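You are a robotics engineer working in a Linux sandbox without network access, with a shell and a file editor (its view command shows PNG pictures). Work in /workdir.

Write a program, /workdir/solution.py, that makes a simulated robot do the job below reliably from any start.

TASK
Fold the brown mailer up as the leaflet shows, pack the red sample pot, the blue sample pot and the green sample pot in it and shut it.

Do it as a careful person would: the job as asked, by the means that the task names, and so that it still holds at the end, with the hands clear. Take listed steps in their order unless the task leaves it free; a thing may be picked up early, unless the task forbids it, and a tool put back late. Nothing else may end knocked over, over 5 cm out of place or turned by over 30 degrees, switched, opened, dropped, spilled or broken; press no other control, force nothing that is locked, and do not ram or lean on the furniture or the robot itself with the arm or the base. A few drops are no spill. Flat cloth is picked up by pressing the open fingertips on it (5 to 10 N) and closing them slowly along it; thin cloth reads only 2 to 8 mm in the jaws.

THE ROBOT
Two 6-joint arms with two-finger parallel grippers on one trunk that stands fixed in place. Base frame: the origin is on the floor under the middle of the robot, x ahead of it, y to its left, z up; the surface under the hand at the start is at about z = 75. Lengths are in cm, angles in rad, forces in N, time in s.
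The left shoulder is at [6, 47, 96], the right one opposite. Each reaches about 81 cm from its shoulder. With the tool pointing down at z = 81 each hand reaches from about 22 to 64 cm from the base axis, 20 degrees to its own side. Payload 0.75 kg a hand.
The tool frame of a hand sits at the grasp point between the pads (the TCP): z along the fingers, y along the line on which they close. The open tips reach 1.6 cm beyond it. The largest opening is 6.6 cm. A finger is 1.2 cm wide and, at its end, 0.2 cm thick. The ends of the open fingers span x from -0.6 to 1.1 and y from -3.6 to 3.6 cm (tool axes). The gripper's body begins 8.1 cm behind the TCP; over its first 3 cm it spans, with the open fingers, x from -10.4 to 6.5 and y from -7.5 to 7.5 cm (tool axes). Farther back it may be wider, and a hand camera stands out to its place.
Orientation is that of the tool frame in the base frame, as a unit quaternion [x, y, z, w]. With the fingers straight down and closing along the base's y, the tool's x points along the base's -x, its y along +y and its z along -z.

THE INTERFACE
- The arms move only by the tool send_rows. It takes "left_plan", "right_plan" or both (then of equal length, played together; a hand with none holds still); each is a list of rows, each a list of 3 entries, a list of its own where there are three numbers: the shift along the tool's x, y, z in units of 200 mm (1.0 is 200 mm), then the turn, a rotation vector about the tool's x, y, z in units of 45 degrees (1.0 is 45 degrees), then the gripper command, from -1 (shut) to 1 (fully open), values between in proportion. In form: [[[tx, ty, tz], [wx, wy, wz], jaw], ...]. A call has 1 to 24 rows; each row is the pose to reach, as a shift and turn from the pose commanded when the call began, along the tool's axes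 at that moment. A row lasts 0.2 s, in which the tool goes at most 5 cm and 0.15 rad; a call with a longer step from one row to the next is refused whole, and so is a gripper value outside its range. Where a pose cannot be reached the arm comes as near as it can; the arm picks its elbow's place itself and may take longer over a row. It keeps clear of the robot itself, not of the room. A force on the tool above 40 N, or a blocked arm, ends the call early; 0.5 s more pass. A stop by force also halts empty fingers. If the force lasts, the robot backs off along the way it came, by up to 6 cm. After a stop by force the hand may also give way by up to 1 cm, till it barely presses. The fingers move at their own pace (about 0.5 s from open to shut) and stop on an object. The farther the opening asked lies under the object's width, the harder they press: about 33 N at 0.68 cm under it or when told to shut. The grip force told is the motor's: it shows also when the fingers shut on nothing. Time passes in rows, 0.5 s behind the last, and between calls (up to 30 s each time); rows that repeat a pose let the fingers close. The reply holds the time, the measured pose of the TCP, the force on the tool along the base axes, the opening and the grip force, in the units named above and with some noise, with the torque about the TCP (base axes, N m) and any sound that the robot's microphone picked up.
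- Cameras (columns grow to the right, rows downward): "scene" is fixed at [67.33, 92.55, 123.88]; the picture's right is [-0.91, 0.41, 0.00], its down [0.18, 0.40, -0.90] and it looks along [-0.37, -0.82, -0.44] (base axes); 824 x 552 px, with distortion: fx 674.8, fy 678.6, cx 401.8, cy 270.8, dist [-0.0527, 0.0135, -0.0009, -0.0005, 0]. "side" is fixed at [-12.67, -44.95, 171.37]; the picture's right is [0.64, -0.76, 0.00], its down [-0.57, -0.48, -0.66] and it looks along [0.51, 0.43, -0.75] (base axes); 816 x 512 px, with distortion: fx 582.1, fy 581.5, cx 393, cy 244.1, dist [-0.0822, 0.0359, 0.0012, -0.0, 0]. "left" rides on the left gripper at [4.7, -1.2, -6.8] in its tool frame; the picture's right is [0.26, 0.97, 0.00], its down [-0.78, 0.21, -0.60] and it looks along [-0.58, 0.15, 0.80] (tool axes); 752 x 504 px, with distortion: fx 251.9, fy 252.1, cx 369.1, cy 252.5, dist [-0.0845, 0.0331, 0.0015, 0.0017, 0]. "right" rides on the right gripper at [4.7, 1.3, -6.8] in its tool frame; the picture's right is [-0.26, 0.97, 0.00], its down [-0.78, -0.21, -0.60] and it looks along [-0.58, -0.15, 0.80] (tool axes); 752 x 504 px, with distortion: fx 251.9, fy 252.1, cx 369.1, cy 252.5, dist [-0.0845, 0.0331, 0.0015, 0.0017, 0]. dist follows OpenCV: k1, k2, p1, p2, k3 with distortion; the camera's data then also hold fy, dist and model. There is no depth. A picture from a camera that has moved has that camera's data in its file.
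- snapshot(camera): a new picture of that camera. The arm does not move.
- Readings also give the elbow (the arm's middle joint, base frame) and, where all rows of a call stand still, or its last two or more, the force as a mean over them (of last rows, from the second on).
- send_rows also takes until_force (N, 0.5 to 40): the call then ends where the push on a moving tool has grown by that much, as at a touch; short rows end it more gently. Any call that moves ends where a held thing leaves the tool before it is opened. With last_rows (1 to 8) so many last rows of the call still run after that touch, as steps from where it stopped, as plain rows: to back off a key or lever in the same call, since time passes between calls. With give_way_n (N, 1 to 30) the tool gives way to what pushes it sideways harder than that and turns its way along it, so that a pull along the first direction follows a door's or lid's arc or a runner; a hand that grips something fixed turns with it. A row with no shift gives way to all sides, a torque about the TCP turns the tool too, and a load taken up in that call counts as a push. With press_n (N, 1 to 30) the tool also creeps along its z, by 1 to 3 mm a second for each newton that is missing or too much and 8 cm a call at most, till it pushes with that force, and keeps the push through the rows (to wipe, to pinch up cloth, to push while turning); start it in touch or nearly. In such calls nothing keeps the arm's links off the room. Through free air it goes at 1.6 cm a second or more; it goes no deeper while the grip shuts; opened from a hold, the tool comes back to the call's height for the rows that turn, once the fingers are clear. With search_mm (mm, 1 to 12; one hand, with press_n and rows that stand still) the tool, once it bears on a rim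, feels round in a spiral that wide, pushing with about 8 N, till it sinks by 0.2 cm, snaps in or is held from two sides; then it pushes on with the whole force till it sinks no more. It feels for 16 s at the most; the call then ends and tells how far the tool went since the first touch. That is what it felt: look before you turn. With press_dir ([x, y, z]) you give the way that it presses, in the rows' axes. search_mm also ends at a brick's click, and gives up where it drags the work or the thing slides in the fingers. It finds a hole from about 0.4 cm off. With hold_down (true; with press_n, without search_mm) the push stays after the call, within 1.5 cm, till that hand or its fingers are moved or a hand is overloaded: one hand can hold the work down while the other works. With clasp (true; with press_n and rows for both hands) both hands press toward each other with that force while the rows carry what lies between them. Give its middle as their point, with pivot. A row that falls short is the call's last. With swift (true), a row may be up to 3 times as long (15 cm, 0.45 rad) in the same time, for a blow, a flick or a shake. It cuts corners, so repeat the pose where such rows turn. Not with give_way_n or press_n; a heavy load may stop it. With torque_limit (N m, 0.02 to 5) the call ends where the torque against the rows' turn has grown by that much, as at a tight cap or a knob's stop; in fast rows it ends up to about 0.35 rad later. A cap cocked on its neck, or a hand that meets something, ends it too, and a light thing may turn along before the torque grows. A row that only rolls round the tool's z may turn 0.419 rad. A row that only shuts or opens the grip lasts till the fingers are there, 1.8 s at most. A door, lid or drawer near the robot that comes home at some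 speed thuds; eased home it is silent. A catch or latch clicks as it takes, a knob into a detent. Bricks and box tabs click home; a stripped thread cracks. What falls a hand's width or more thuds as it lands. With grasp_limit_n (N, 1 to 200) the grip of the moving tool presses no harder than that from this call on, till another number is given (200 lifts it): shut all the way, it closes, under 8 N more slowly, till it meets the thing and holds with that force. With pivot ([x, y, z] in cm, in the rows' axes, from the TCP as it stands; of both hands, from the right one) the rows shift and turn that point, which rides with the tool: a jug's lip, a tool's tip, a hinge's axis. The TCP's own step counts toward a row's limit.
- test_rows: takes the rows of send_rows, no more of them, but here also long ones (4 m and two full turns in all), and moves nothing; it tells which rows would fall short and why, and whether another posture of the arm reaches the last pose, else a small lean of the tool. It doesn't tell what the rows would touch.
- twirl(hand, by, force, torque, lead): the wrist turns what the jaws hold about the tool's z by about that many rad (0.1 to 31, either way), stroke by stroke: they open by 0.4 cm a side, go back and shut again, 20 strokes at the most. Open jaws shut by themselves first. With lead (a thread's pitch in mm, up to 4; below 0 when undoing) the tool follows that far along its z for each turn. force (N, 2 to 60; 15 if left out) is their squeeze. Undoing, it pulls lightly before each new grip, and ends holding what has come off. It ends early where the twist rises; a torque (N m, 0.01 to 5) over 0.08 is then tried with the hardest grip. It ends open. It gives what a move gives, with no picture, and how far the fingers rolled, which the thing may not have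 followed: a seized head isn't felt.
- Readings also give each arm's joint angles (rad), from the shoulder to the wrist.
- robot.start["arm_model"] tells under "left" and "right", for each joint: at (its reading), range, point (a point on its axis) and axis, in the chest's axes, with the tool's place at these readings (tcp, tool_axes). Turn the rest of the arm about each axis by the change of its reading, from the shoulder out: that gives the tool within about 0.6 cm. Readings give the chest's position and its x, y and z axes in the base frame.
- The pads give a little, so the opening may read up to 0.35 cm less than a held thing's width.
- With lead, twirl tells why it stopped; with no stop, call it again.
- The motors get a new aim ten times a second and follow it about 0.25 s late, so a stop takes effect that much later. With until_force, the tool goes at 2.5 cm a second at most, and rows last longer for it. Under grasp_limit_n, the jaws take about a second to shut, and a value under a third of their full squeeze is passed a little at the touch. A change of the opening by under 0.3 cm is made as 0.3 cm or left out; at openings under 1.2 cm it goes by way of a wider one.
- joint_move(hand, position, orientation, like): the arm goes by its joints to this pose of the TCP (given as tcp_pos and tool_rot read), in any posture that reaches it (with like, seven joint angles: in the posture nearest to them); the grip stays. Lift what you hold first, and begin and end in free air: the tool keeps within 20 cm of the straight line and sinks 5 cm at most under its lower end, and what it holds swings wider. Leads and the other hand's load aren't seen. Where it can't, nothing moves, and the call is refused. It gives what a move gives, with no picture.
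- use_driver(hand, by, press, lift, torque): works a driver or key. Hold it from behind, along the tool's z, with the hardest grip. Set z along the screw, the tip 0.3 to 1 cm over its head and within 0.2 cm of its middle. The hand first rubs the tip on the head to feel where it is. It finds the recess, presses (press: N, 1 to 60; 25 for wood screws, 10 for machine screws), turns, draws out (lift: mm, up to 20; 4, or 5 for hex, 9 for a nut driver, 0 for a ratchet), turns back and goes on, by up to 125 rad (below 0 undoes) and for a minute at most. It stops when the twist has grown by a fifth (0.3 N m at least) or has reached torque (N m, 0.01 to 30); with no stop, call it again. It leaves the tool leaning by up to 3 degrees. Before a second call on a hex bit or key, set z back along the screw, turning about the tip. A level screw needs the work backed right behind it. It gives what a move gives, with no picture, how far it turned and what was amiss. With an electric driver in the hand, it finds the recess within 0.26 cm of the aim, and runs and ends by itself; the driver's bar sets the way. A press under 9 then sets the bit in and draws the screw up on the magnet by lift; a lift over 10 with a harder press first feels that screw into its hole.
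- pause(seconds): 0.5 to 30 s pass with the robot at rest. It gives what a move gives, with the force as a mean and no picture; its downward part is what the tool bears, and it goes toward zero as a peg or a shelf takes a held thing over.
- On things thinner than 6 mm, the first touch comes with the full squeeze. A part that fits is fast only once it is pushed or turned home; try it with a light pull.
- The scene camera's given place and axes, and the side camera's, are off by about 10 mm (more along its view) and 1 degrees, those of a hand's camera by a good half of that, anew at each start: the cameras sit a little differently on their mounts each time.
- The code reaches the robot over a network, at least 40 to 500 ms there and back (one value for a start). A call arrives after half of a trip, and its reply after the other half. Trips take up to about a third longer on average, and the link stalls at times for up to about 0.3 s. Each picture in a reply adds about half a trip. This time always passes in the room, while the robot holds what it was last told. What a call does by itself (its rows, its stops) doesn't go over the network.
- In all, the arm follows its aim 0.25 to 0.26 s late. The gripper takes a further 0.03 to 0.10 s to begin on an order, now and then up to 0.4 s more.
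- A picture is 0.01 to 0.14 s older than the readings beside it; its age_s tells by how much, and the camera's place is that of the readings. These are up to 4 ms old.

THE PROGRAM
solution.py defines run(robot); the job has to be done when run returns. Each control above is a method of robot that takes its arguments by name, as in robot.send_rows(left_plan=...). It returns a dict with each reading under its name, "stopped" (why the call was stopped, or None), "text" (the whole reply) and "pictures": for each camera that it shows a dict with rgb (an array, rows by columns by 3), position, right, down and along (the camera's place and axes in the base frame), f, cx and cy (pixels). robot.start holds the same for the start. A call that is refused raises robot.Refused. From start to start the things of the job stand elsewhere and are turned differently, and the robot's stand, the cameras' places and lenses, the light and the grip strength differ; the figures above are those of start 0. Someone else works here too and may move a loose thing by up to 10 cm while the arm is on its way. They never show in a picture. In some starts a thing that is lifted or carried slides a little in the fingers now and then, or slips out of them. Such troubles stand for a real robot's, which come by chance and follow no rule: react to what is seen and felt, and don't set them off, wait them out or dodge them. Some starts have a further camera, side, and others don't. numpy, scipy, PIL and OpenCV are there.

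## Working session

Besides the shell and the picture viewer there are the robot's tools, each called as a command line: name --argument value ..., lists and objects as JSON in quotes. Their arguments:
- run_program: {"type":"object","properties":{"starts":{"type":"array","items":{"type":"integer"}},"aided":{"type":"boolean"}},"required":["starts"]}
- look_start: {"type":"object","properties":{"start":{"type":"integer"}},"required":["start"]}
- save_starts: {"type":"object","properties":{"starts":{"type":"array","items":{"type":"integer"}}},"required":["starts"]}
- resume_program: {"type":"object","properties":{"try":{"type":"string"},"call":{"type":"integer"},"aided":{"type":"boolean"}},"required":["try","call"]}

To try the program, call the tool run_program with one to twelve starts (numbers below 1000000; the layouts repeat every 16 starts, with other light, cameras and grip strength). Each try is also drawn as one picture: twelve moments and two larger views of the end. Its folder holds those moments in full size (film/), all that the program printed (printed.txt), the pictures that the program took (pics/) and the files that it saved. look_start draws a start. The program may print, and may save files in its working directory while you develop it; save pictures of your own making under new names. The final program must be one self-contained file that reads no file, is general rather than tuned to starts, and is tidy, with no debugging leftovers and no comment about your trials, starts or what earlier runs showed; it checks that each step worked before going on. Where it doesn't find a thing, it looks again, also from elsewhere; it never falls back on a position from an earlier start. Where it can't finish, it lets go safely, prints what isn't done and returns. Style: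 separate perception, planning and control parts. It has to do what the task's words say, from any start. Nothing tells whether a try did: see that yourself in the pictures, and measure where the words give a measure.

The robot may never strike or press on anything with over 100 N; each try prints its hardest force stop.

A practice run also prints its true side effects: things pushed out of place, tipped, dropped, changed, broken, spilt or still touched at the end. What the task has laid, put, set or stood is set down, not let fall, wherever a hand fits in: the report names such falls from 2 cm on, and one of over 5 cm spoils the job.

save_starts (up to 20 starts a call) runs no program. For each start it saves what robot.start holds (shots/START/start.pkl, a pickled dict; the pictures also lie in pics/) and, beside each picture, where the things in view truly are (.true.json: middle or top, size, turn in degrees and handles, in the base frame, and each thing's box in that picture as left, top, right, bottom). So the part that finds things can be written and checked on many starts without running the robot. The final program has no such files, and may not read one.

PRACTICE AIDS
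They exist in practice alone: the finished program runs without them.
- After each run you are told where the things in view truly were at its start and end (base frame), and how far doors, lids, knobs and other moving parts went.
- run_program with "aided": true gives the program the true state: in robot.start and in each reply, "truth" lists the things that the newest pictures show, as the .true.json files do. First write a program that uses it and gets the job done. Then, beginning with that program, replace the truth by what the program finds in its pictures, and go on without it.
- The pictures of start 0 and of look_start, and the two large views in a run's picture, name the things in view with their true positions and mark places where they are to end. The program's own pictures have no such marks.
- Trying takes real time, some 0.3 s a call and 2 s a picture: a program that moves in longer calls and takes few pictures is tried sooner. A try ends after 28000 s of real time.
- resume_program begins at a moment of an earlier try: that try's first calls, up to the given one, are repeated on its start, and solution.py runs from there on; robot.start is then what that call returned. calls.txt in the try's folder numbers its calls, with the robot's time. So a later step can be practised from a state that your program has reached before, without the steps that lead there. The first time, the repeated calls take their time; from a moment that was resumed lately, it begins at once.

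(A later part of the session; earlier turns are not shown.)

```bash
cd /workdir && cat src/b_model.py; cat dev/harness.py
```

```text
# ======================================================================================
# Models: the mailer and the robot
# ======================================================================================
# The mailer's frame lies under the middle of its base: u toward the lid, v to the left.
# A side is +1 (left) or -1 (right); an end is +1 (back, with the lid) or -1 (front).

CARD = 0.3
HALF_DEPTH, HALF_WIDTH, WALL = 5.9, 9.0, 6.3
STRIP_HINGE, STRIP_TOP, INNER_WALL = 9.3, 0.7, 6.1
EAR, LID, TUCK, WING, WING_HINGE = 5.3, 11.45, 5.55, 5.25, 8.25
POT_RADIUS, POT_HEIGHT, BOARD = 1.9, 3.4, 0.5
LABEL = [(14, -6), (22, -6), (22, 6), (14, 6)]
SIDE_NAMES, END_NAMES = {1: "left", -1: "right"}, {1: "back", -1: "front"}

Panel = namedtuple("Panel", "parent hinge axis corners rim along fill")


def ear_name(end, side):
    return f"{SIDE_NAMES[side]} {END_NAMES[end]} ear"


def part_name(side, part):
    return f"{SIDE_NAMES[side]} {part}"


def make_panel(parent, hinge, outward, corners):
    corners = np.array(corners, float)
    rim, along = [], []
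    for a, b in zip(corners, np.roll(corners, -1, 0)):
        count = max(1, round(np.linalg.norm(b - a) / 0.5))
        for i in range(count):
            rim += [[*(a + (b - a) * (i + 0.5) / count), z] for z in (-CARD / 2, CARD / 2)]
            along += [[*unit(b - a), 0]] * 2
    return Panel(parent, np.array([*hinge, 0.0]), np.array([outward[1], -outward[0], 0.0]), corners,
                 np.array(rim), np.array(along), at_height(polygon_grid(corners, 0.9), 0))


def make_panels():
    """The blank as it lies flat; each panel hangs on its parent by a crease."""
    def rectangle(u0, u1, v0, v1):
        return [(u0, v0), (u1, v0), (u1, v1), (u0, v1)]
    ear = [(6.3, 9.0), (11.9, 9.0), (11.9, 11.5), (10.3, 14.3), (6.3, 14.3)]
    wing = [(12.6, 8.25), (22.9, 8.25), (21.2, 13.5), (17.6, 13.55), (16.0, 12.65), (14.6, 11.6), (13.4, 10.1)]
    tuck = [(23.65, -7.7), (27.6, -7.7), (28.7, -7.2), (29.2, -6.2),
            (29.2, 6.2), (28.7, 7.2), (27.6, 7.7), (23.65, 7.7)]
    panels = {"base": make_panel(None, (0, 0), (1, 0), rectangle(-5.9, 5.9, -9.3, 9.3)),
              "front": make_panel("base", (-5.9, 0), (-1, 0), rectangle(-12.2, -5.9, -9, 9)),
              "back": make_panel("base", (5.9, 0), (1, 0), rectangle(5.9, 12.2, -9, 9)),
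              "lid": make_panel("back", (12.2, 0), (1, 0), rectangle(12.2, 23.65, -8.25, 8.25)),
              "tuck": make_panel("lid", (23.65, 0), (1, 0), tuck)}
    for side in SIDE_NAMES:
        outer, top, inner = (part_name(side, part) for part in ("outer", "top", "inner"))
        parts = [(ear_name(end, side), END_NAMES[end], 9.0, np.multiply(ear, (end, 1))) for end in END_NAMES]
        parts += [(part_name(side, "wing"), "lid", 8.25, wing),
                  (outer, "base", 9.3, rectangle(-6.05, 6.05, 9.3, 15.6)),
                  (top, outer, 15.6, rectangle(-5.45, 5.45, 15.6, 16.3)),
                  (inner, top, 16.3, rectangle(-5.45, 5.45, 16.3, 22.4))]
        for name, parent, hinge, corners in parts:
            panels[name] = make_panel(parent, (0, hinge * side), (0, side), np.multiply(corners, (1, side)))
    return panels


PANELS = make_panels()


def carried_by(hinge, name):
    """Whether a panel moves with a crease."""
    return name is not None and (name == hinge or carried_by(hinge, PANELS[name].parent))


def crease_range(name):
    if name in END_NAMES.values() or name.endswith("outer"):
        return -3, 100
    return (-3, 110) if name.endswith(("top", "inner")) else (-30, 130)


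class Mailer:
    """Where the mailer stands and how far each crease is folded."""

    def __init__(self, place, angles=None):
        self.place = place
        self.angles = {name: 0.0 for name in PANELS} | (angles or {})
        self.frames = {"base": place @ pose(np.eye(3), UP * CARD / 2)}
        for name, panel in PANELS.items():
            if panel.parent:
                self.frames[name] = self.frames[panel.parent] @ turn_about(panel.hinge, panel.axis, self.angles[name])

    def placed(self, place):
        return Mailer(place, self.angles)

    def folded(self, angles):
        return Mailer(self.place, self.angles | angles)

    def carrying(self, name, angles):
        """The place at which a mailer with other angles has this panel where it is now."""
        return self.frames[name] @ inverse(self.folded(angles).frames[name]) @ self.place

    def points(self, names=PANELS, rims=True):
        """Points all over the named panels."""
        return np.vstack([apply(self.frames[name], np.vstack([PANELS[name].fill, PANELS[name].rim[::2]]) if rims
                                else PANELS[name].fill) for name in names])

    def point(self, *local):
        return apply(self.place, local)

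    def direction(self, *local):
        return self.place[:3, :3] @ local

    def strip(self, side):
        """How far the outer and the inner wall on this side have turned from flat."""
        outer, top, inner = (self.angles[part_name(side, part)] for part in ("outer", "top", "inner"))
        return outer, outer + top + inner

    def rolled(self, side):
        outer, inner = self.strip(side)
        return outer > 82 and inner > 255


def crease_moment(angle, length):
    """The moment (N cm) that a crease of this length takes to fold it so far."""
    return 2.2 * length * np.radians(min(angle, 0.4 * angle + 7.2))


def strip_shape(side, outer, inner):
    """The creases of a side strip whose outer and inner walls have turned by these angles from flat."""
    top = np.interp(inner - outer, [0, 32, 60, 120, 180], [0, 30, 50, 72, 90])
    return {part_name(side, "outer"): outer, part_name(side, "top"): top, part_name(side, "inner"): inner - outer - top}


def tray_shape():
    """The creases once the four walls stand and are locked."""
    shape = {"front": 90, "back": 90, "lid": 0}
    for side in SIDE_NAMES:
        shape |= strip_shape(side, 90, 270) | {ear_name(end, side): 90 for end in END_NAMES}
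    return shape


def lying_flat(angles):
    """The creases of the strips that only the table has bent."""
    return {name: 0 for side in SIDE_NAMES if angles[part_name(side, "outer")] < 15 for name in strip_shape(side, 0, 0)}


# Poses of a hand are those of its tip frame: the tool's axes, midway between the fingertips.
TIP = pose(np.eye(3), [0.44, 0.0, 1.6])
OPEN = 6.6
JOINTS = [0, 1, 3, 4, 5, 6]
BENT_ELBOW, BENT_WRIST = 0.75, 0.3
PLATFORM_FRONT, PLATFORM_TOP = 18.0, 83.3


class Arm:
    """Kinematics of one arm, from its joint angles to its tip frame."""
    UPPER, FORE, HAND = np.array([5.955, 0, 30.0]), 30.0, 19.97
    TIGHTEST_ELBOW = 2.72

    def __init__(self, start, name):
        model = start["arm_model"][name]
        self.shoulder = np.array(model["point"][1]) + np.round(start["chest position"], 1)
        self.sense = model["axis"][0][2]
        self.limits = np.array(model["range"])[JOINTS]
        self.limits[2, 1] = min(self.limits[2, 1], self.TIGHTEST_ELBOW)

    def chain(self, q):
        """The tip frame, and a point on each joint's axis and that axis."""
        R0 = rot_z(self.sense * q[0])
        R1 = R0 @ rot_y(q[1])
        R2 = R1 @ rot_y(q[2])
        R3 = R2 @ rot_z(self.sense * q[3])
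        R4 = R3 @ rot_y(q[4])
        R5 = R4 @ rot_z(self.sense * q[5])
        elbow = self.shoulder + R1 @ self.UPPER
        wrist = elbow + R2[:, 2] * self.FORE
        axes = [self.sense * UP, R0[:, 1], R1[:, 1], self.sense * R2[:, 2], R3[:, 1], self.sense * R4[:, 2]]
        return (pose(R5, wrist + R5[:, 2] * self.HAND) @ TIP,
                np.array([self.shoulder, self.shoulder, elbow, wrist, wrist, wrist]), np.array(axes))

    def forward(self, q):
        return self.chain(q)[0]

    def room(self, q):
        """How far the joints are from their nearest limit."""
        return np.minimum(q - self.limits[:, 0], self.limits[:, 1] - q).min()

    def postures(self, T):
        """The elbow-up joint angles that give this tip frame."""
        reach = apply(T, -TIP[:3, 3] - UP * self.HAND) - self.shoulder
        upper, crook = np.linalg.norm(self.UPPER), np.arctan2(self.UPPER[0], self.UPPER[2])
        cosine = (reach @ reach - upper ** 2 - self.FORE ** 2) / (2 * upper * self.FORE)
        if abs(cosine) >= 1:
            return []
        yaw, bend = np.arctan2(reach[1], reach[0]), np.arccos(cosine)
        lift = (np.arctan2(np.hypot(*reach[:2]), reach[2]) - crook
                - np.arctan2(self.FORE * np.sin(bend), upper + self.FORE * cosine))
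        W = (rot_z(yaw) @ rot_y(lift + bend + crook)).T @ T[:3, :3]
        return [np.array([self.sense * yaw, lift, bend + crook, self.sense * np.arctan2(k * W[1, 2], k * W[0, 2]),
                          k * np.arccos(np.clip(W[2, 2], -1, 1)), self.sense * np.arctan2(k * W[2, 1], -k * W[2, 0])])
                for k in (1, -1)]

    def balls(self, q, width):
        """Spheres (x, y, z, radius) that cover the gripper and the arm's links."""
        T, points, _ = self.chain(q)
        links = np.vstack([np.linspace(points[3], points[2], 9)[1:], np.linspace(points[2], points[1], 7)[1:-1]])
        return np.vstack([gripper_balls(T, width), at_height(links, 3.2)])

    def extent(self, q):
        """How far ahead, and how far from the robot's axis, the gripper reaches."""
        x, y, _ = apply(self.forward(q), GRIPPER[:, :3]).T
        return np.array([(x + GRIPPER[:, 3]).max(), (np.hypot(x, y) + GRIPPER[:, 3]).max()])


def make_gripper():
    """Spheres in the tip frame: x, y, z, radius, and the finger they ride on (0 for the body)."""
    balls = []
    for finger in (1, -1):
        for back in (0.4, 1.2, 2.2, 3.4, 4.8, 6.3, 7.8):
            half = 0.1 + min(back, 6.8) * 0.17
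            spread = 0.6 + min(back, 6.8) * 0.35 - half
            for x in [0] if back < 1 else [-spread, spread] if back < 3 else [-spread, 0, spread]:
                balls.append([x - 0.06 * back, finger * half, -back, max(half, 0.35), finger])
    balls += [[x, y, -11.2, 1.7, 0] for x in (-2.0, 1.2) for y in np.linspace(-6, 6, 7)]
    balls += [[4.2, y, z, 2.1, 0] for y in (-1.2, 1.2) for z in (-9.8, -11.6)]
    balls += [[-8.4, y, z, 2.5, 0] for y in (-1, 1) for z in (-14.4, -16.1)] + [[-4.9, 0, -14.6, 2, 0]]
    return np.array(balls + [[-0.44, 0, z, 3.6, 0] for z in (-14.6, -18.1, -21.6)])


GRIPPER = make_gripper()
FINGER_BALLS = np.count_nonzero(GRIPPER[:, 4])


def gripper_balls(T, width):
    return np.c_[apply(T, GRIPPER[:, :3] + np.outer(GRIPPER[:, 4], [0, width / 2, 0])), GRIPPER[:, 3]]


def out_of_sight(eye, points, balls):
    """Which points the robot's platform or the spheres hide from the eye."""
    rays, to_balls = points - eye, balls[:, :3] - eye
    lengths = np.linalg.norm(rays, axis=1, keepdims=True)
    along = rays / lengths @ to_balls.T
    behind_balls = ((to_balls ** 2).sum(1) - along ** 2 < balls[:, 3] ** 2) & (along > 0) & (along < lengths)
    at_top = eye[0] + rays[:, 0] * np.clip((PLATFORM_TOP - eye[2]) / (rays[:, 2] + 1e-9), 0, 1)
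    return behind_balls.any(1) | (np.minimum(at_top, points[:, 0]) < PLATFORM_FRONT + 1) & (points[:, 2] < PLATFORM_TOP)
"""runs stages of the job with logging; saves a state after each for resuming"""
import sys,traceback
sys.path.insert(0,'/workdir/dev')
from dv import *
import job
TRUE={'front':'front wall','back':'back wall','lid':'lid','tuck':'tuck flap'}
for w in HANDS: TRUE.update({w+' back ear':w+' back ear',w+' front ear':w+' front ear',w+' wing':w+' lid wing',w+' outer':w+' outer wall',w+' top':w+' wall top',w+' inner':w+' inner wall'})
def short(k): return ''.join(x[0] for x in k.split()) if ' ' in k else k
def angs(A): return ' '.join(f'{short(k)}={v:.0f}' for k,v in A.items() if abs(v)>1.4)
class Spy:
    def __init__(s,robot): s.r=robot; s.start=robot.start; s.Refused=robot.Refused; s.n=0; s.truth={}; s.t=0
    def __getattr__(s,name):
        def f(**kw):
            try: r=getattr(s.r,name)(**kw)
            except s.Refused as e:
                print('  REFUSED',name,str(e)[:80],*( [kw['hand'],G['job'].hands[kw['hand']].readings(),np.array(kw['like'])[JOINTS],'other',G['job'].room.other(G['job'].hands[kw['hand']]).readings()] if name=='joint_move' else [])); raise
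            s.n+=1; s.t=r.get('time_s',s.t)
            for t in r.get('truth') or []: s.truth[t['name'].replace('brown mailer ','')]=t
            if name!='snapshot':
                extra=[l for l in r['text'].split('\n') if l and not l.startswith(('left_','right_','chest','time_s','left joints','right joints','stopped','stops so far'))]
                if extra or r['stopped']: print(f'  [{s.n}] {name}',r['stopped'],[e[:150] for e in extra])
            return r
        return f
G=dict(pic=0,verbose=False)
def tru():
    s=G['spy']; t=s.truth.get('brown mailer')
    if not t: return ''
    return f"TRUE {t['centre']} {t['yaw']+90} tilt{t['tilt']} "+angs({k:s.truth[v]['now'] for k,v in TRUE.items() if v in s.truth and 'now' in s.truth[v]})
def save(v,m,cam=None,tag=''):
    G['pic']+=1; cv2.imwrite(f"o{G['pic']:03d}.jpg",cv2.putText(draw(v,m,cam),f"{G['pic']} {tag}",(5,20),0,0.7,(255,255,0),2)[...,::-1])
def say(hand,tag=''):
    j=G['job']; M=j.mailer.place; R=M[:3,:3].T
    print(f"  [{G['spy'].n}] {tag} {hand.name[0]} tip",apply(inverse(M),hand.tip()[:3,3]).round(1),'err',(R@hand.error()).round(1),'felt',(R@hand.felt()).round(0),'w',hand.width())
def snap(*cams):
    j=G['job']
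    for c in cams:
        v=j.view(j.hands[c]) if c in HANDS else j.link.view(c); save(v,j.mailer,tag=c)
    print('  ',tru())
def wrap(owner,name,after):
    f=getattr(owner,name)
    def g(*a,**k):
        r=f(*a,**k); after(r,*a,**k); return r
    setattr(owner,name,g)
def after_fit(f,views,guess,*a,**k):
    if sys._getframe(2).f_code.co_name not in ('find_blank','mailer_stays','locate_camera') and not G.get('allfits'): return
    if k.get('camera_slack') is LOOSE_CAMERA:
        if f.match<=0.96 or f.edges<=110: print(f'  poor shot {f.match:.2f} {f.edges}'); save(views[0],f.mailer,f.cameras[0],'shot')
        return
    for v,c in zip(views,f.cameras): save(v,f.mailer,c)
    pickle.dump((views,guess,a,k),open(f"fit{G['pic']:03d}.pkl",'wb')) if G.get('keep') else None
    print(f"  [{G['spy'].n}] fit#{G['pic']} m={f.match:.2f} e={f.edges}",xyh(f.mailer.place).round(1),angs(f.mailer.angles),'|',tru())
def after_look(f,view,*a):
    save(view,f.mailer,f.cameras[0]); pickle.dump((view,a),open(f"look{G['pic']:03d}.pkl",'wb')) if G.get('keep') else None
    print(f"  [{G['spy'].n}] look#{G['pic']} m={f.match:.2f} e={f.edges}",xyh(f.mailer.place).round(1),'z%.1f'%(f.mailer.place[2,3]+0.15),'tilt',tilt(f.mailer.place),angs(f.mailer.angles),'|',tru())
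def instrument():
    wrap(job,'fit_mailer',after_fit)
    wrap(job,'recognise',after_look)
    wrap(job,'fit_offsets',lambda r,*a: print('  offsets',*[np.degrees(o).round(1) for o in r[0].values()],xyh(r[1]),'misfit %.1f'%r[2].max(),'|',tru()))
    wrap(job.Room,'choose_place',lambda r,*a: print('  place',xyh(r[0])))
    wrap(job.Hand,'follow',lambda r,h,*a,**k: say(h,sys._getframe(2).f_code.co_name[:9]) if G['verbose'] else None)
    wrap(job.Hand,'grip',lambda r,h: say(h,'grip F=%.0f'%h.read('grip_force')))
def go(robot,stages,state=None,verbose=False,keep=False):
    sys.stdout=open('log.txt','w',buffering=1); spy=G['spy']=Spy(robot); G['verbose']=verbose; G['keep']=keep; instrument()
    if state:
        j,spy.n,spy.truth=pickle.load(open(state,'rb')); j.link.robot=spy; j.link.reply=robot.start
    else: j=Job(spy)
    G['job']=j
    for i,st in enumerate(stages):
        t0=time.process_time()
        try: exec(st,dict(globals(),j=j,L=j.left,R=j.right)) if isinstance(st,str) else st(j)
        except Exception as e:
            tb=traceback.extract_tb(e.__traceback__); print('FAILED',st,repr(e),[f'{t.name}:{t.lineno}' for t in tb[2:]])
            j.link.robot=None; pickle.dump((j,spy.n,spy.truth),open('fail.pkl','wb')); j.link.robot=spy
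            try: snap('scene')
            except Exception: pass
            return
        j.link.wait(0.5); j.link.robot=None; rep=j.link.reply; pickle.dump((j,spy.n,spy.truth),open(f's{spy.n}.pkl','wb')); j.link.robot=spy
        print(f'== {st if isinstance(st,str) else st.__name__} done: call {spy.n} t={spy.t:.0f} cpu={time.process_time()-t0:.0f}')
def tilt(T): return np.degrees(np.arcsin([T[2,0],T[2,1]])).round(1)
def hs(h): print('   hand rot err',np.degrees(G['job'].mailer.place[:3,:3].T@difference(h.way.pose,h.tip())[3:]).round(1),'fit tilt',tilt(G['job'].mailer.place),'z %.1f'%G['job'].mailer.place[2,3],'w',h.width(),h.read('grip_force'))
def steps(first=0,last=99,tries=1):
    """the job's steps as stages"""
    def stage(i):
        def f(j):
            name,step=j.steps()[i]
            if tries==1: step()
            elif not j.attempt(step,tries): raise Trouble('gave up')
        f.__name__=f'step{i}'; return f
    return [stage(i) for i in range(first,min(last+1,15))]
wrap(job.Job,'leave_flap',lambda r,*a: None) if 0 else None
def before(owner,name,f0):
    f=getattr(owner,name)
    def g(*a,**k):
        f0(*a,**k); return f(*a,**k)
    setattr(owner,name,g)
def peek(j,h,*a):
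    if G['verbose']: hs(h); snap('scene')
before(job.Job,'let_go',peek)
before(job.Hand,'let_up',lambda h: peek(None,h))
def watch(hand,ways,cams,every=2,**k):
    """follows a path in pieces, with pictures"""
    for i in range(0,len(ways),every): hand.follow(ways[i:i+every],**k); say(hand,f'w{i}'); snap(*cams)
_leave=job.Job.leave_flap
def leave_flap(h,ways):
    say(h,'pinched F=%.1f'%h.read('grip_force')); snap(h.name) if G['verbose'] else None
    _leave(h,ways)
job.Job.leave_flap=staticmethod(leave_flap)
def lock_test(j,side):
    h=j.hand_on(side); snap(h.name); say(h,'before')
    h.squeeze(8); say(h,'sq F=%.1f'%h.read('grip_force')); snap(h.name)
    for f in (8,14,20,26):
        h.change(push=-f*UP,rest=3); say(h,f'push{f} F=%.1f'%h.read('grip_force')); snap(h.name)
    h.squeeze(200); say(h,'full F=%.1f'%h.read('grip_force')); snap(h.name)
    h.change(push=np.zeros(3)); j.let_go(h); j.look_from(side)
def tail(side):
    def f(j):
        j.roll_strip(side); assert j.mailer.rolled(side); j.room.mailer=j.mailer.folded(strip_shape(side,90,270))
        if not j.latched(side): j.press_strip(side); snap(j.hand_on(side).name)
    f.__name__=f'tail{side}'; return f
def loud(j): G['verbose']=True
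def calm(j): G['verbose']=False
def log(h,tag):
    say(h,tag+' F=%.1f %s'%(h.read('grip_force'),h.read('contact_force'))); j=G['job']; save(j.view(h),j.mailer,tag=tag); T=G['spy'].truth
    print('       ',[T[k]['now'] for k in ('back wall',h.name+' back ear',h.name+' outer wall',h.name+' wall top',h.name+' inner wall')])
_change=job.Hand.change
def change(h,*a,**k):
    if sys._getframe(1).f_code.co_name=='settle': open('settle.txt','a').write(repr((G['spy'].n,h.name,h.q.tolist(),(h.q-h.joints()).tolist(),h.drift.tolist(),h.motors.tolist(),h.readings().tolist()))+'\n')
    _change(h,*a,**k)
job.Hand.change=change
_settle=job.Hand.settle
def settle(h,tol=0.15):
    e0=h.error(); n=G['spy'].n; v=G['verbose']; G['verbose']=False; _settle(h,tol); G['verbose']=v; who=sys._getframe(1).f_code.co_name
    open('settle.txt','a').write(repr((-G['spy'].n,h.name,h.q.tolist(),(h.q-h.joints()).tolist(),h.drift.tolist(),h.motors.tolist(),h.readings().tolist()))+'\n')
    if np.linalg.norm(h.error())>0.4: print(f'  [{n}] settle {who} {e0.round(1)} -> {h.error().round(1)} in {G["spy"].n-n}')
job.Hand.settle=settle
def on_trouble(j):
    e=sys.exc_info()[1]; spy=G['spy']
    if e is None: return
    print(f'  !! [{spy.n}] t={spy.t:.0f}','>'.join(t.name for t in traceback.extract_tb(e.__traceback__)[1:]))
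    j.link.robot=None; pickle.dump((j,spy.n,spy.truth),open(f't{spy.n}.pkl','wb')); j.link.robot=spy
    if j.mailer is not None: snap('scene')
    if spy.t>G.get('tmax',1e9): raise TimeoutError
before(job.Job,'clear_hands',on_trouble)
def limit(t):
    def tmax(j): G['tmax']=t
    return tmax
def brief():
    s=G['spy']; t=s.truth.get('brown mailer')
    return '' if not t else f"{t['centre'][:2]} {t['yaw']+90} t{t['tilt']} "+angs({k:s.truth[v]['now'] for k,v in TRUE.items() if v in s.truth and 'now' in s.truth[v]})
def trace(r,link,control,**k):
    j=G.get('job')
    if j is None or j.mailer is None or control=='joint_move': return
    names=[]; f=sys._getframe(2)
    while f and len(names)<2:
        if f.f_code.co_filename.endswith('job.py') and f.f_code.co_name not in('follow','change','shift','play','wait'): names.append(f.f_code.co_name)
        f=f.f_back
    M=j.mailer.place; R=M[:3,:3].T; s=''
    for h in j.hands.values():
        if h.name+'_plan' in k: G['last']=h.name
    h=j.hands[G.get('last','left')]; v=lambda x,n=1: ' '.join(f'{a:.{n}f}' for a in x)
    open('trace.txt','a').write(f"{G['spy'].n} {'<'.join(names)} {h.name[0]} [{v(apply(inverse(M),h.tip()[:3,3]))}] e[{v(R@h.error())}] p[{v(R@h.way.push,0)}] w{h.width():.2f} F{h.read('grip_force'):.0f} f[{v(h.read('contact_force'),0)}] | {brief()}\n")
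wrap(job.Link,'call',trace)
def true_angles():
    s=G['spy']; return {k:s.truth[v]['now'] for k,v in TRUE.items() if v in s.truth and 'now' in s.truth[v]}
def cheat(j): j.room.mailer=j.mailer.folded(true_angles())
```

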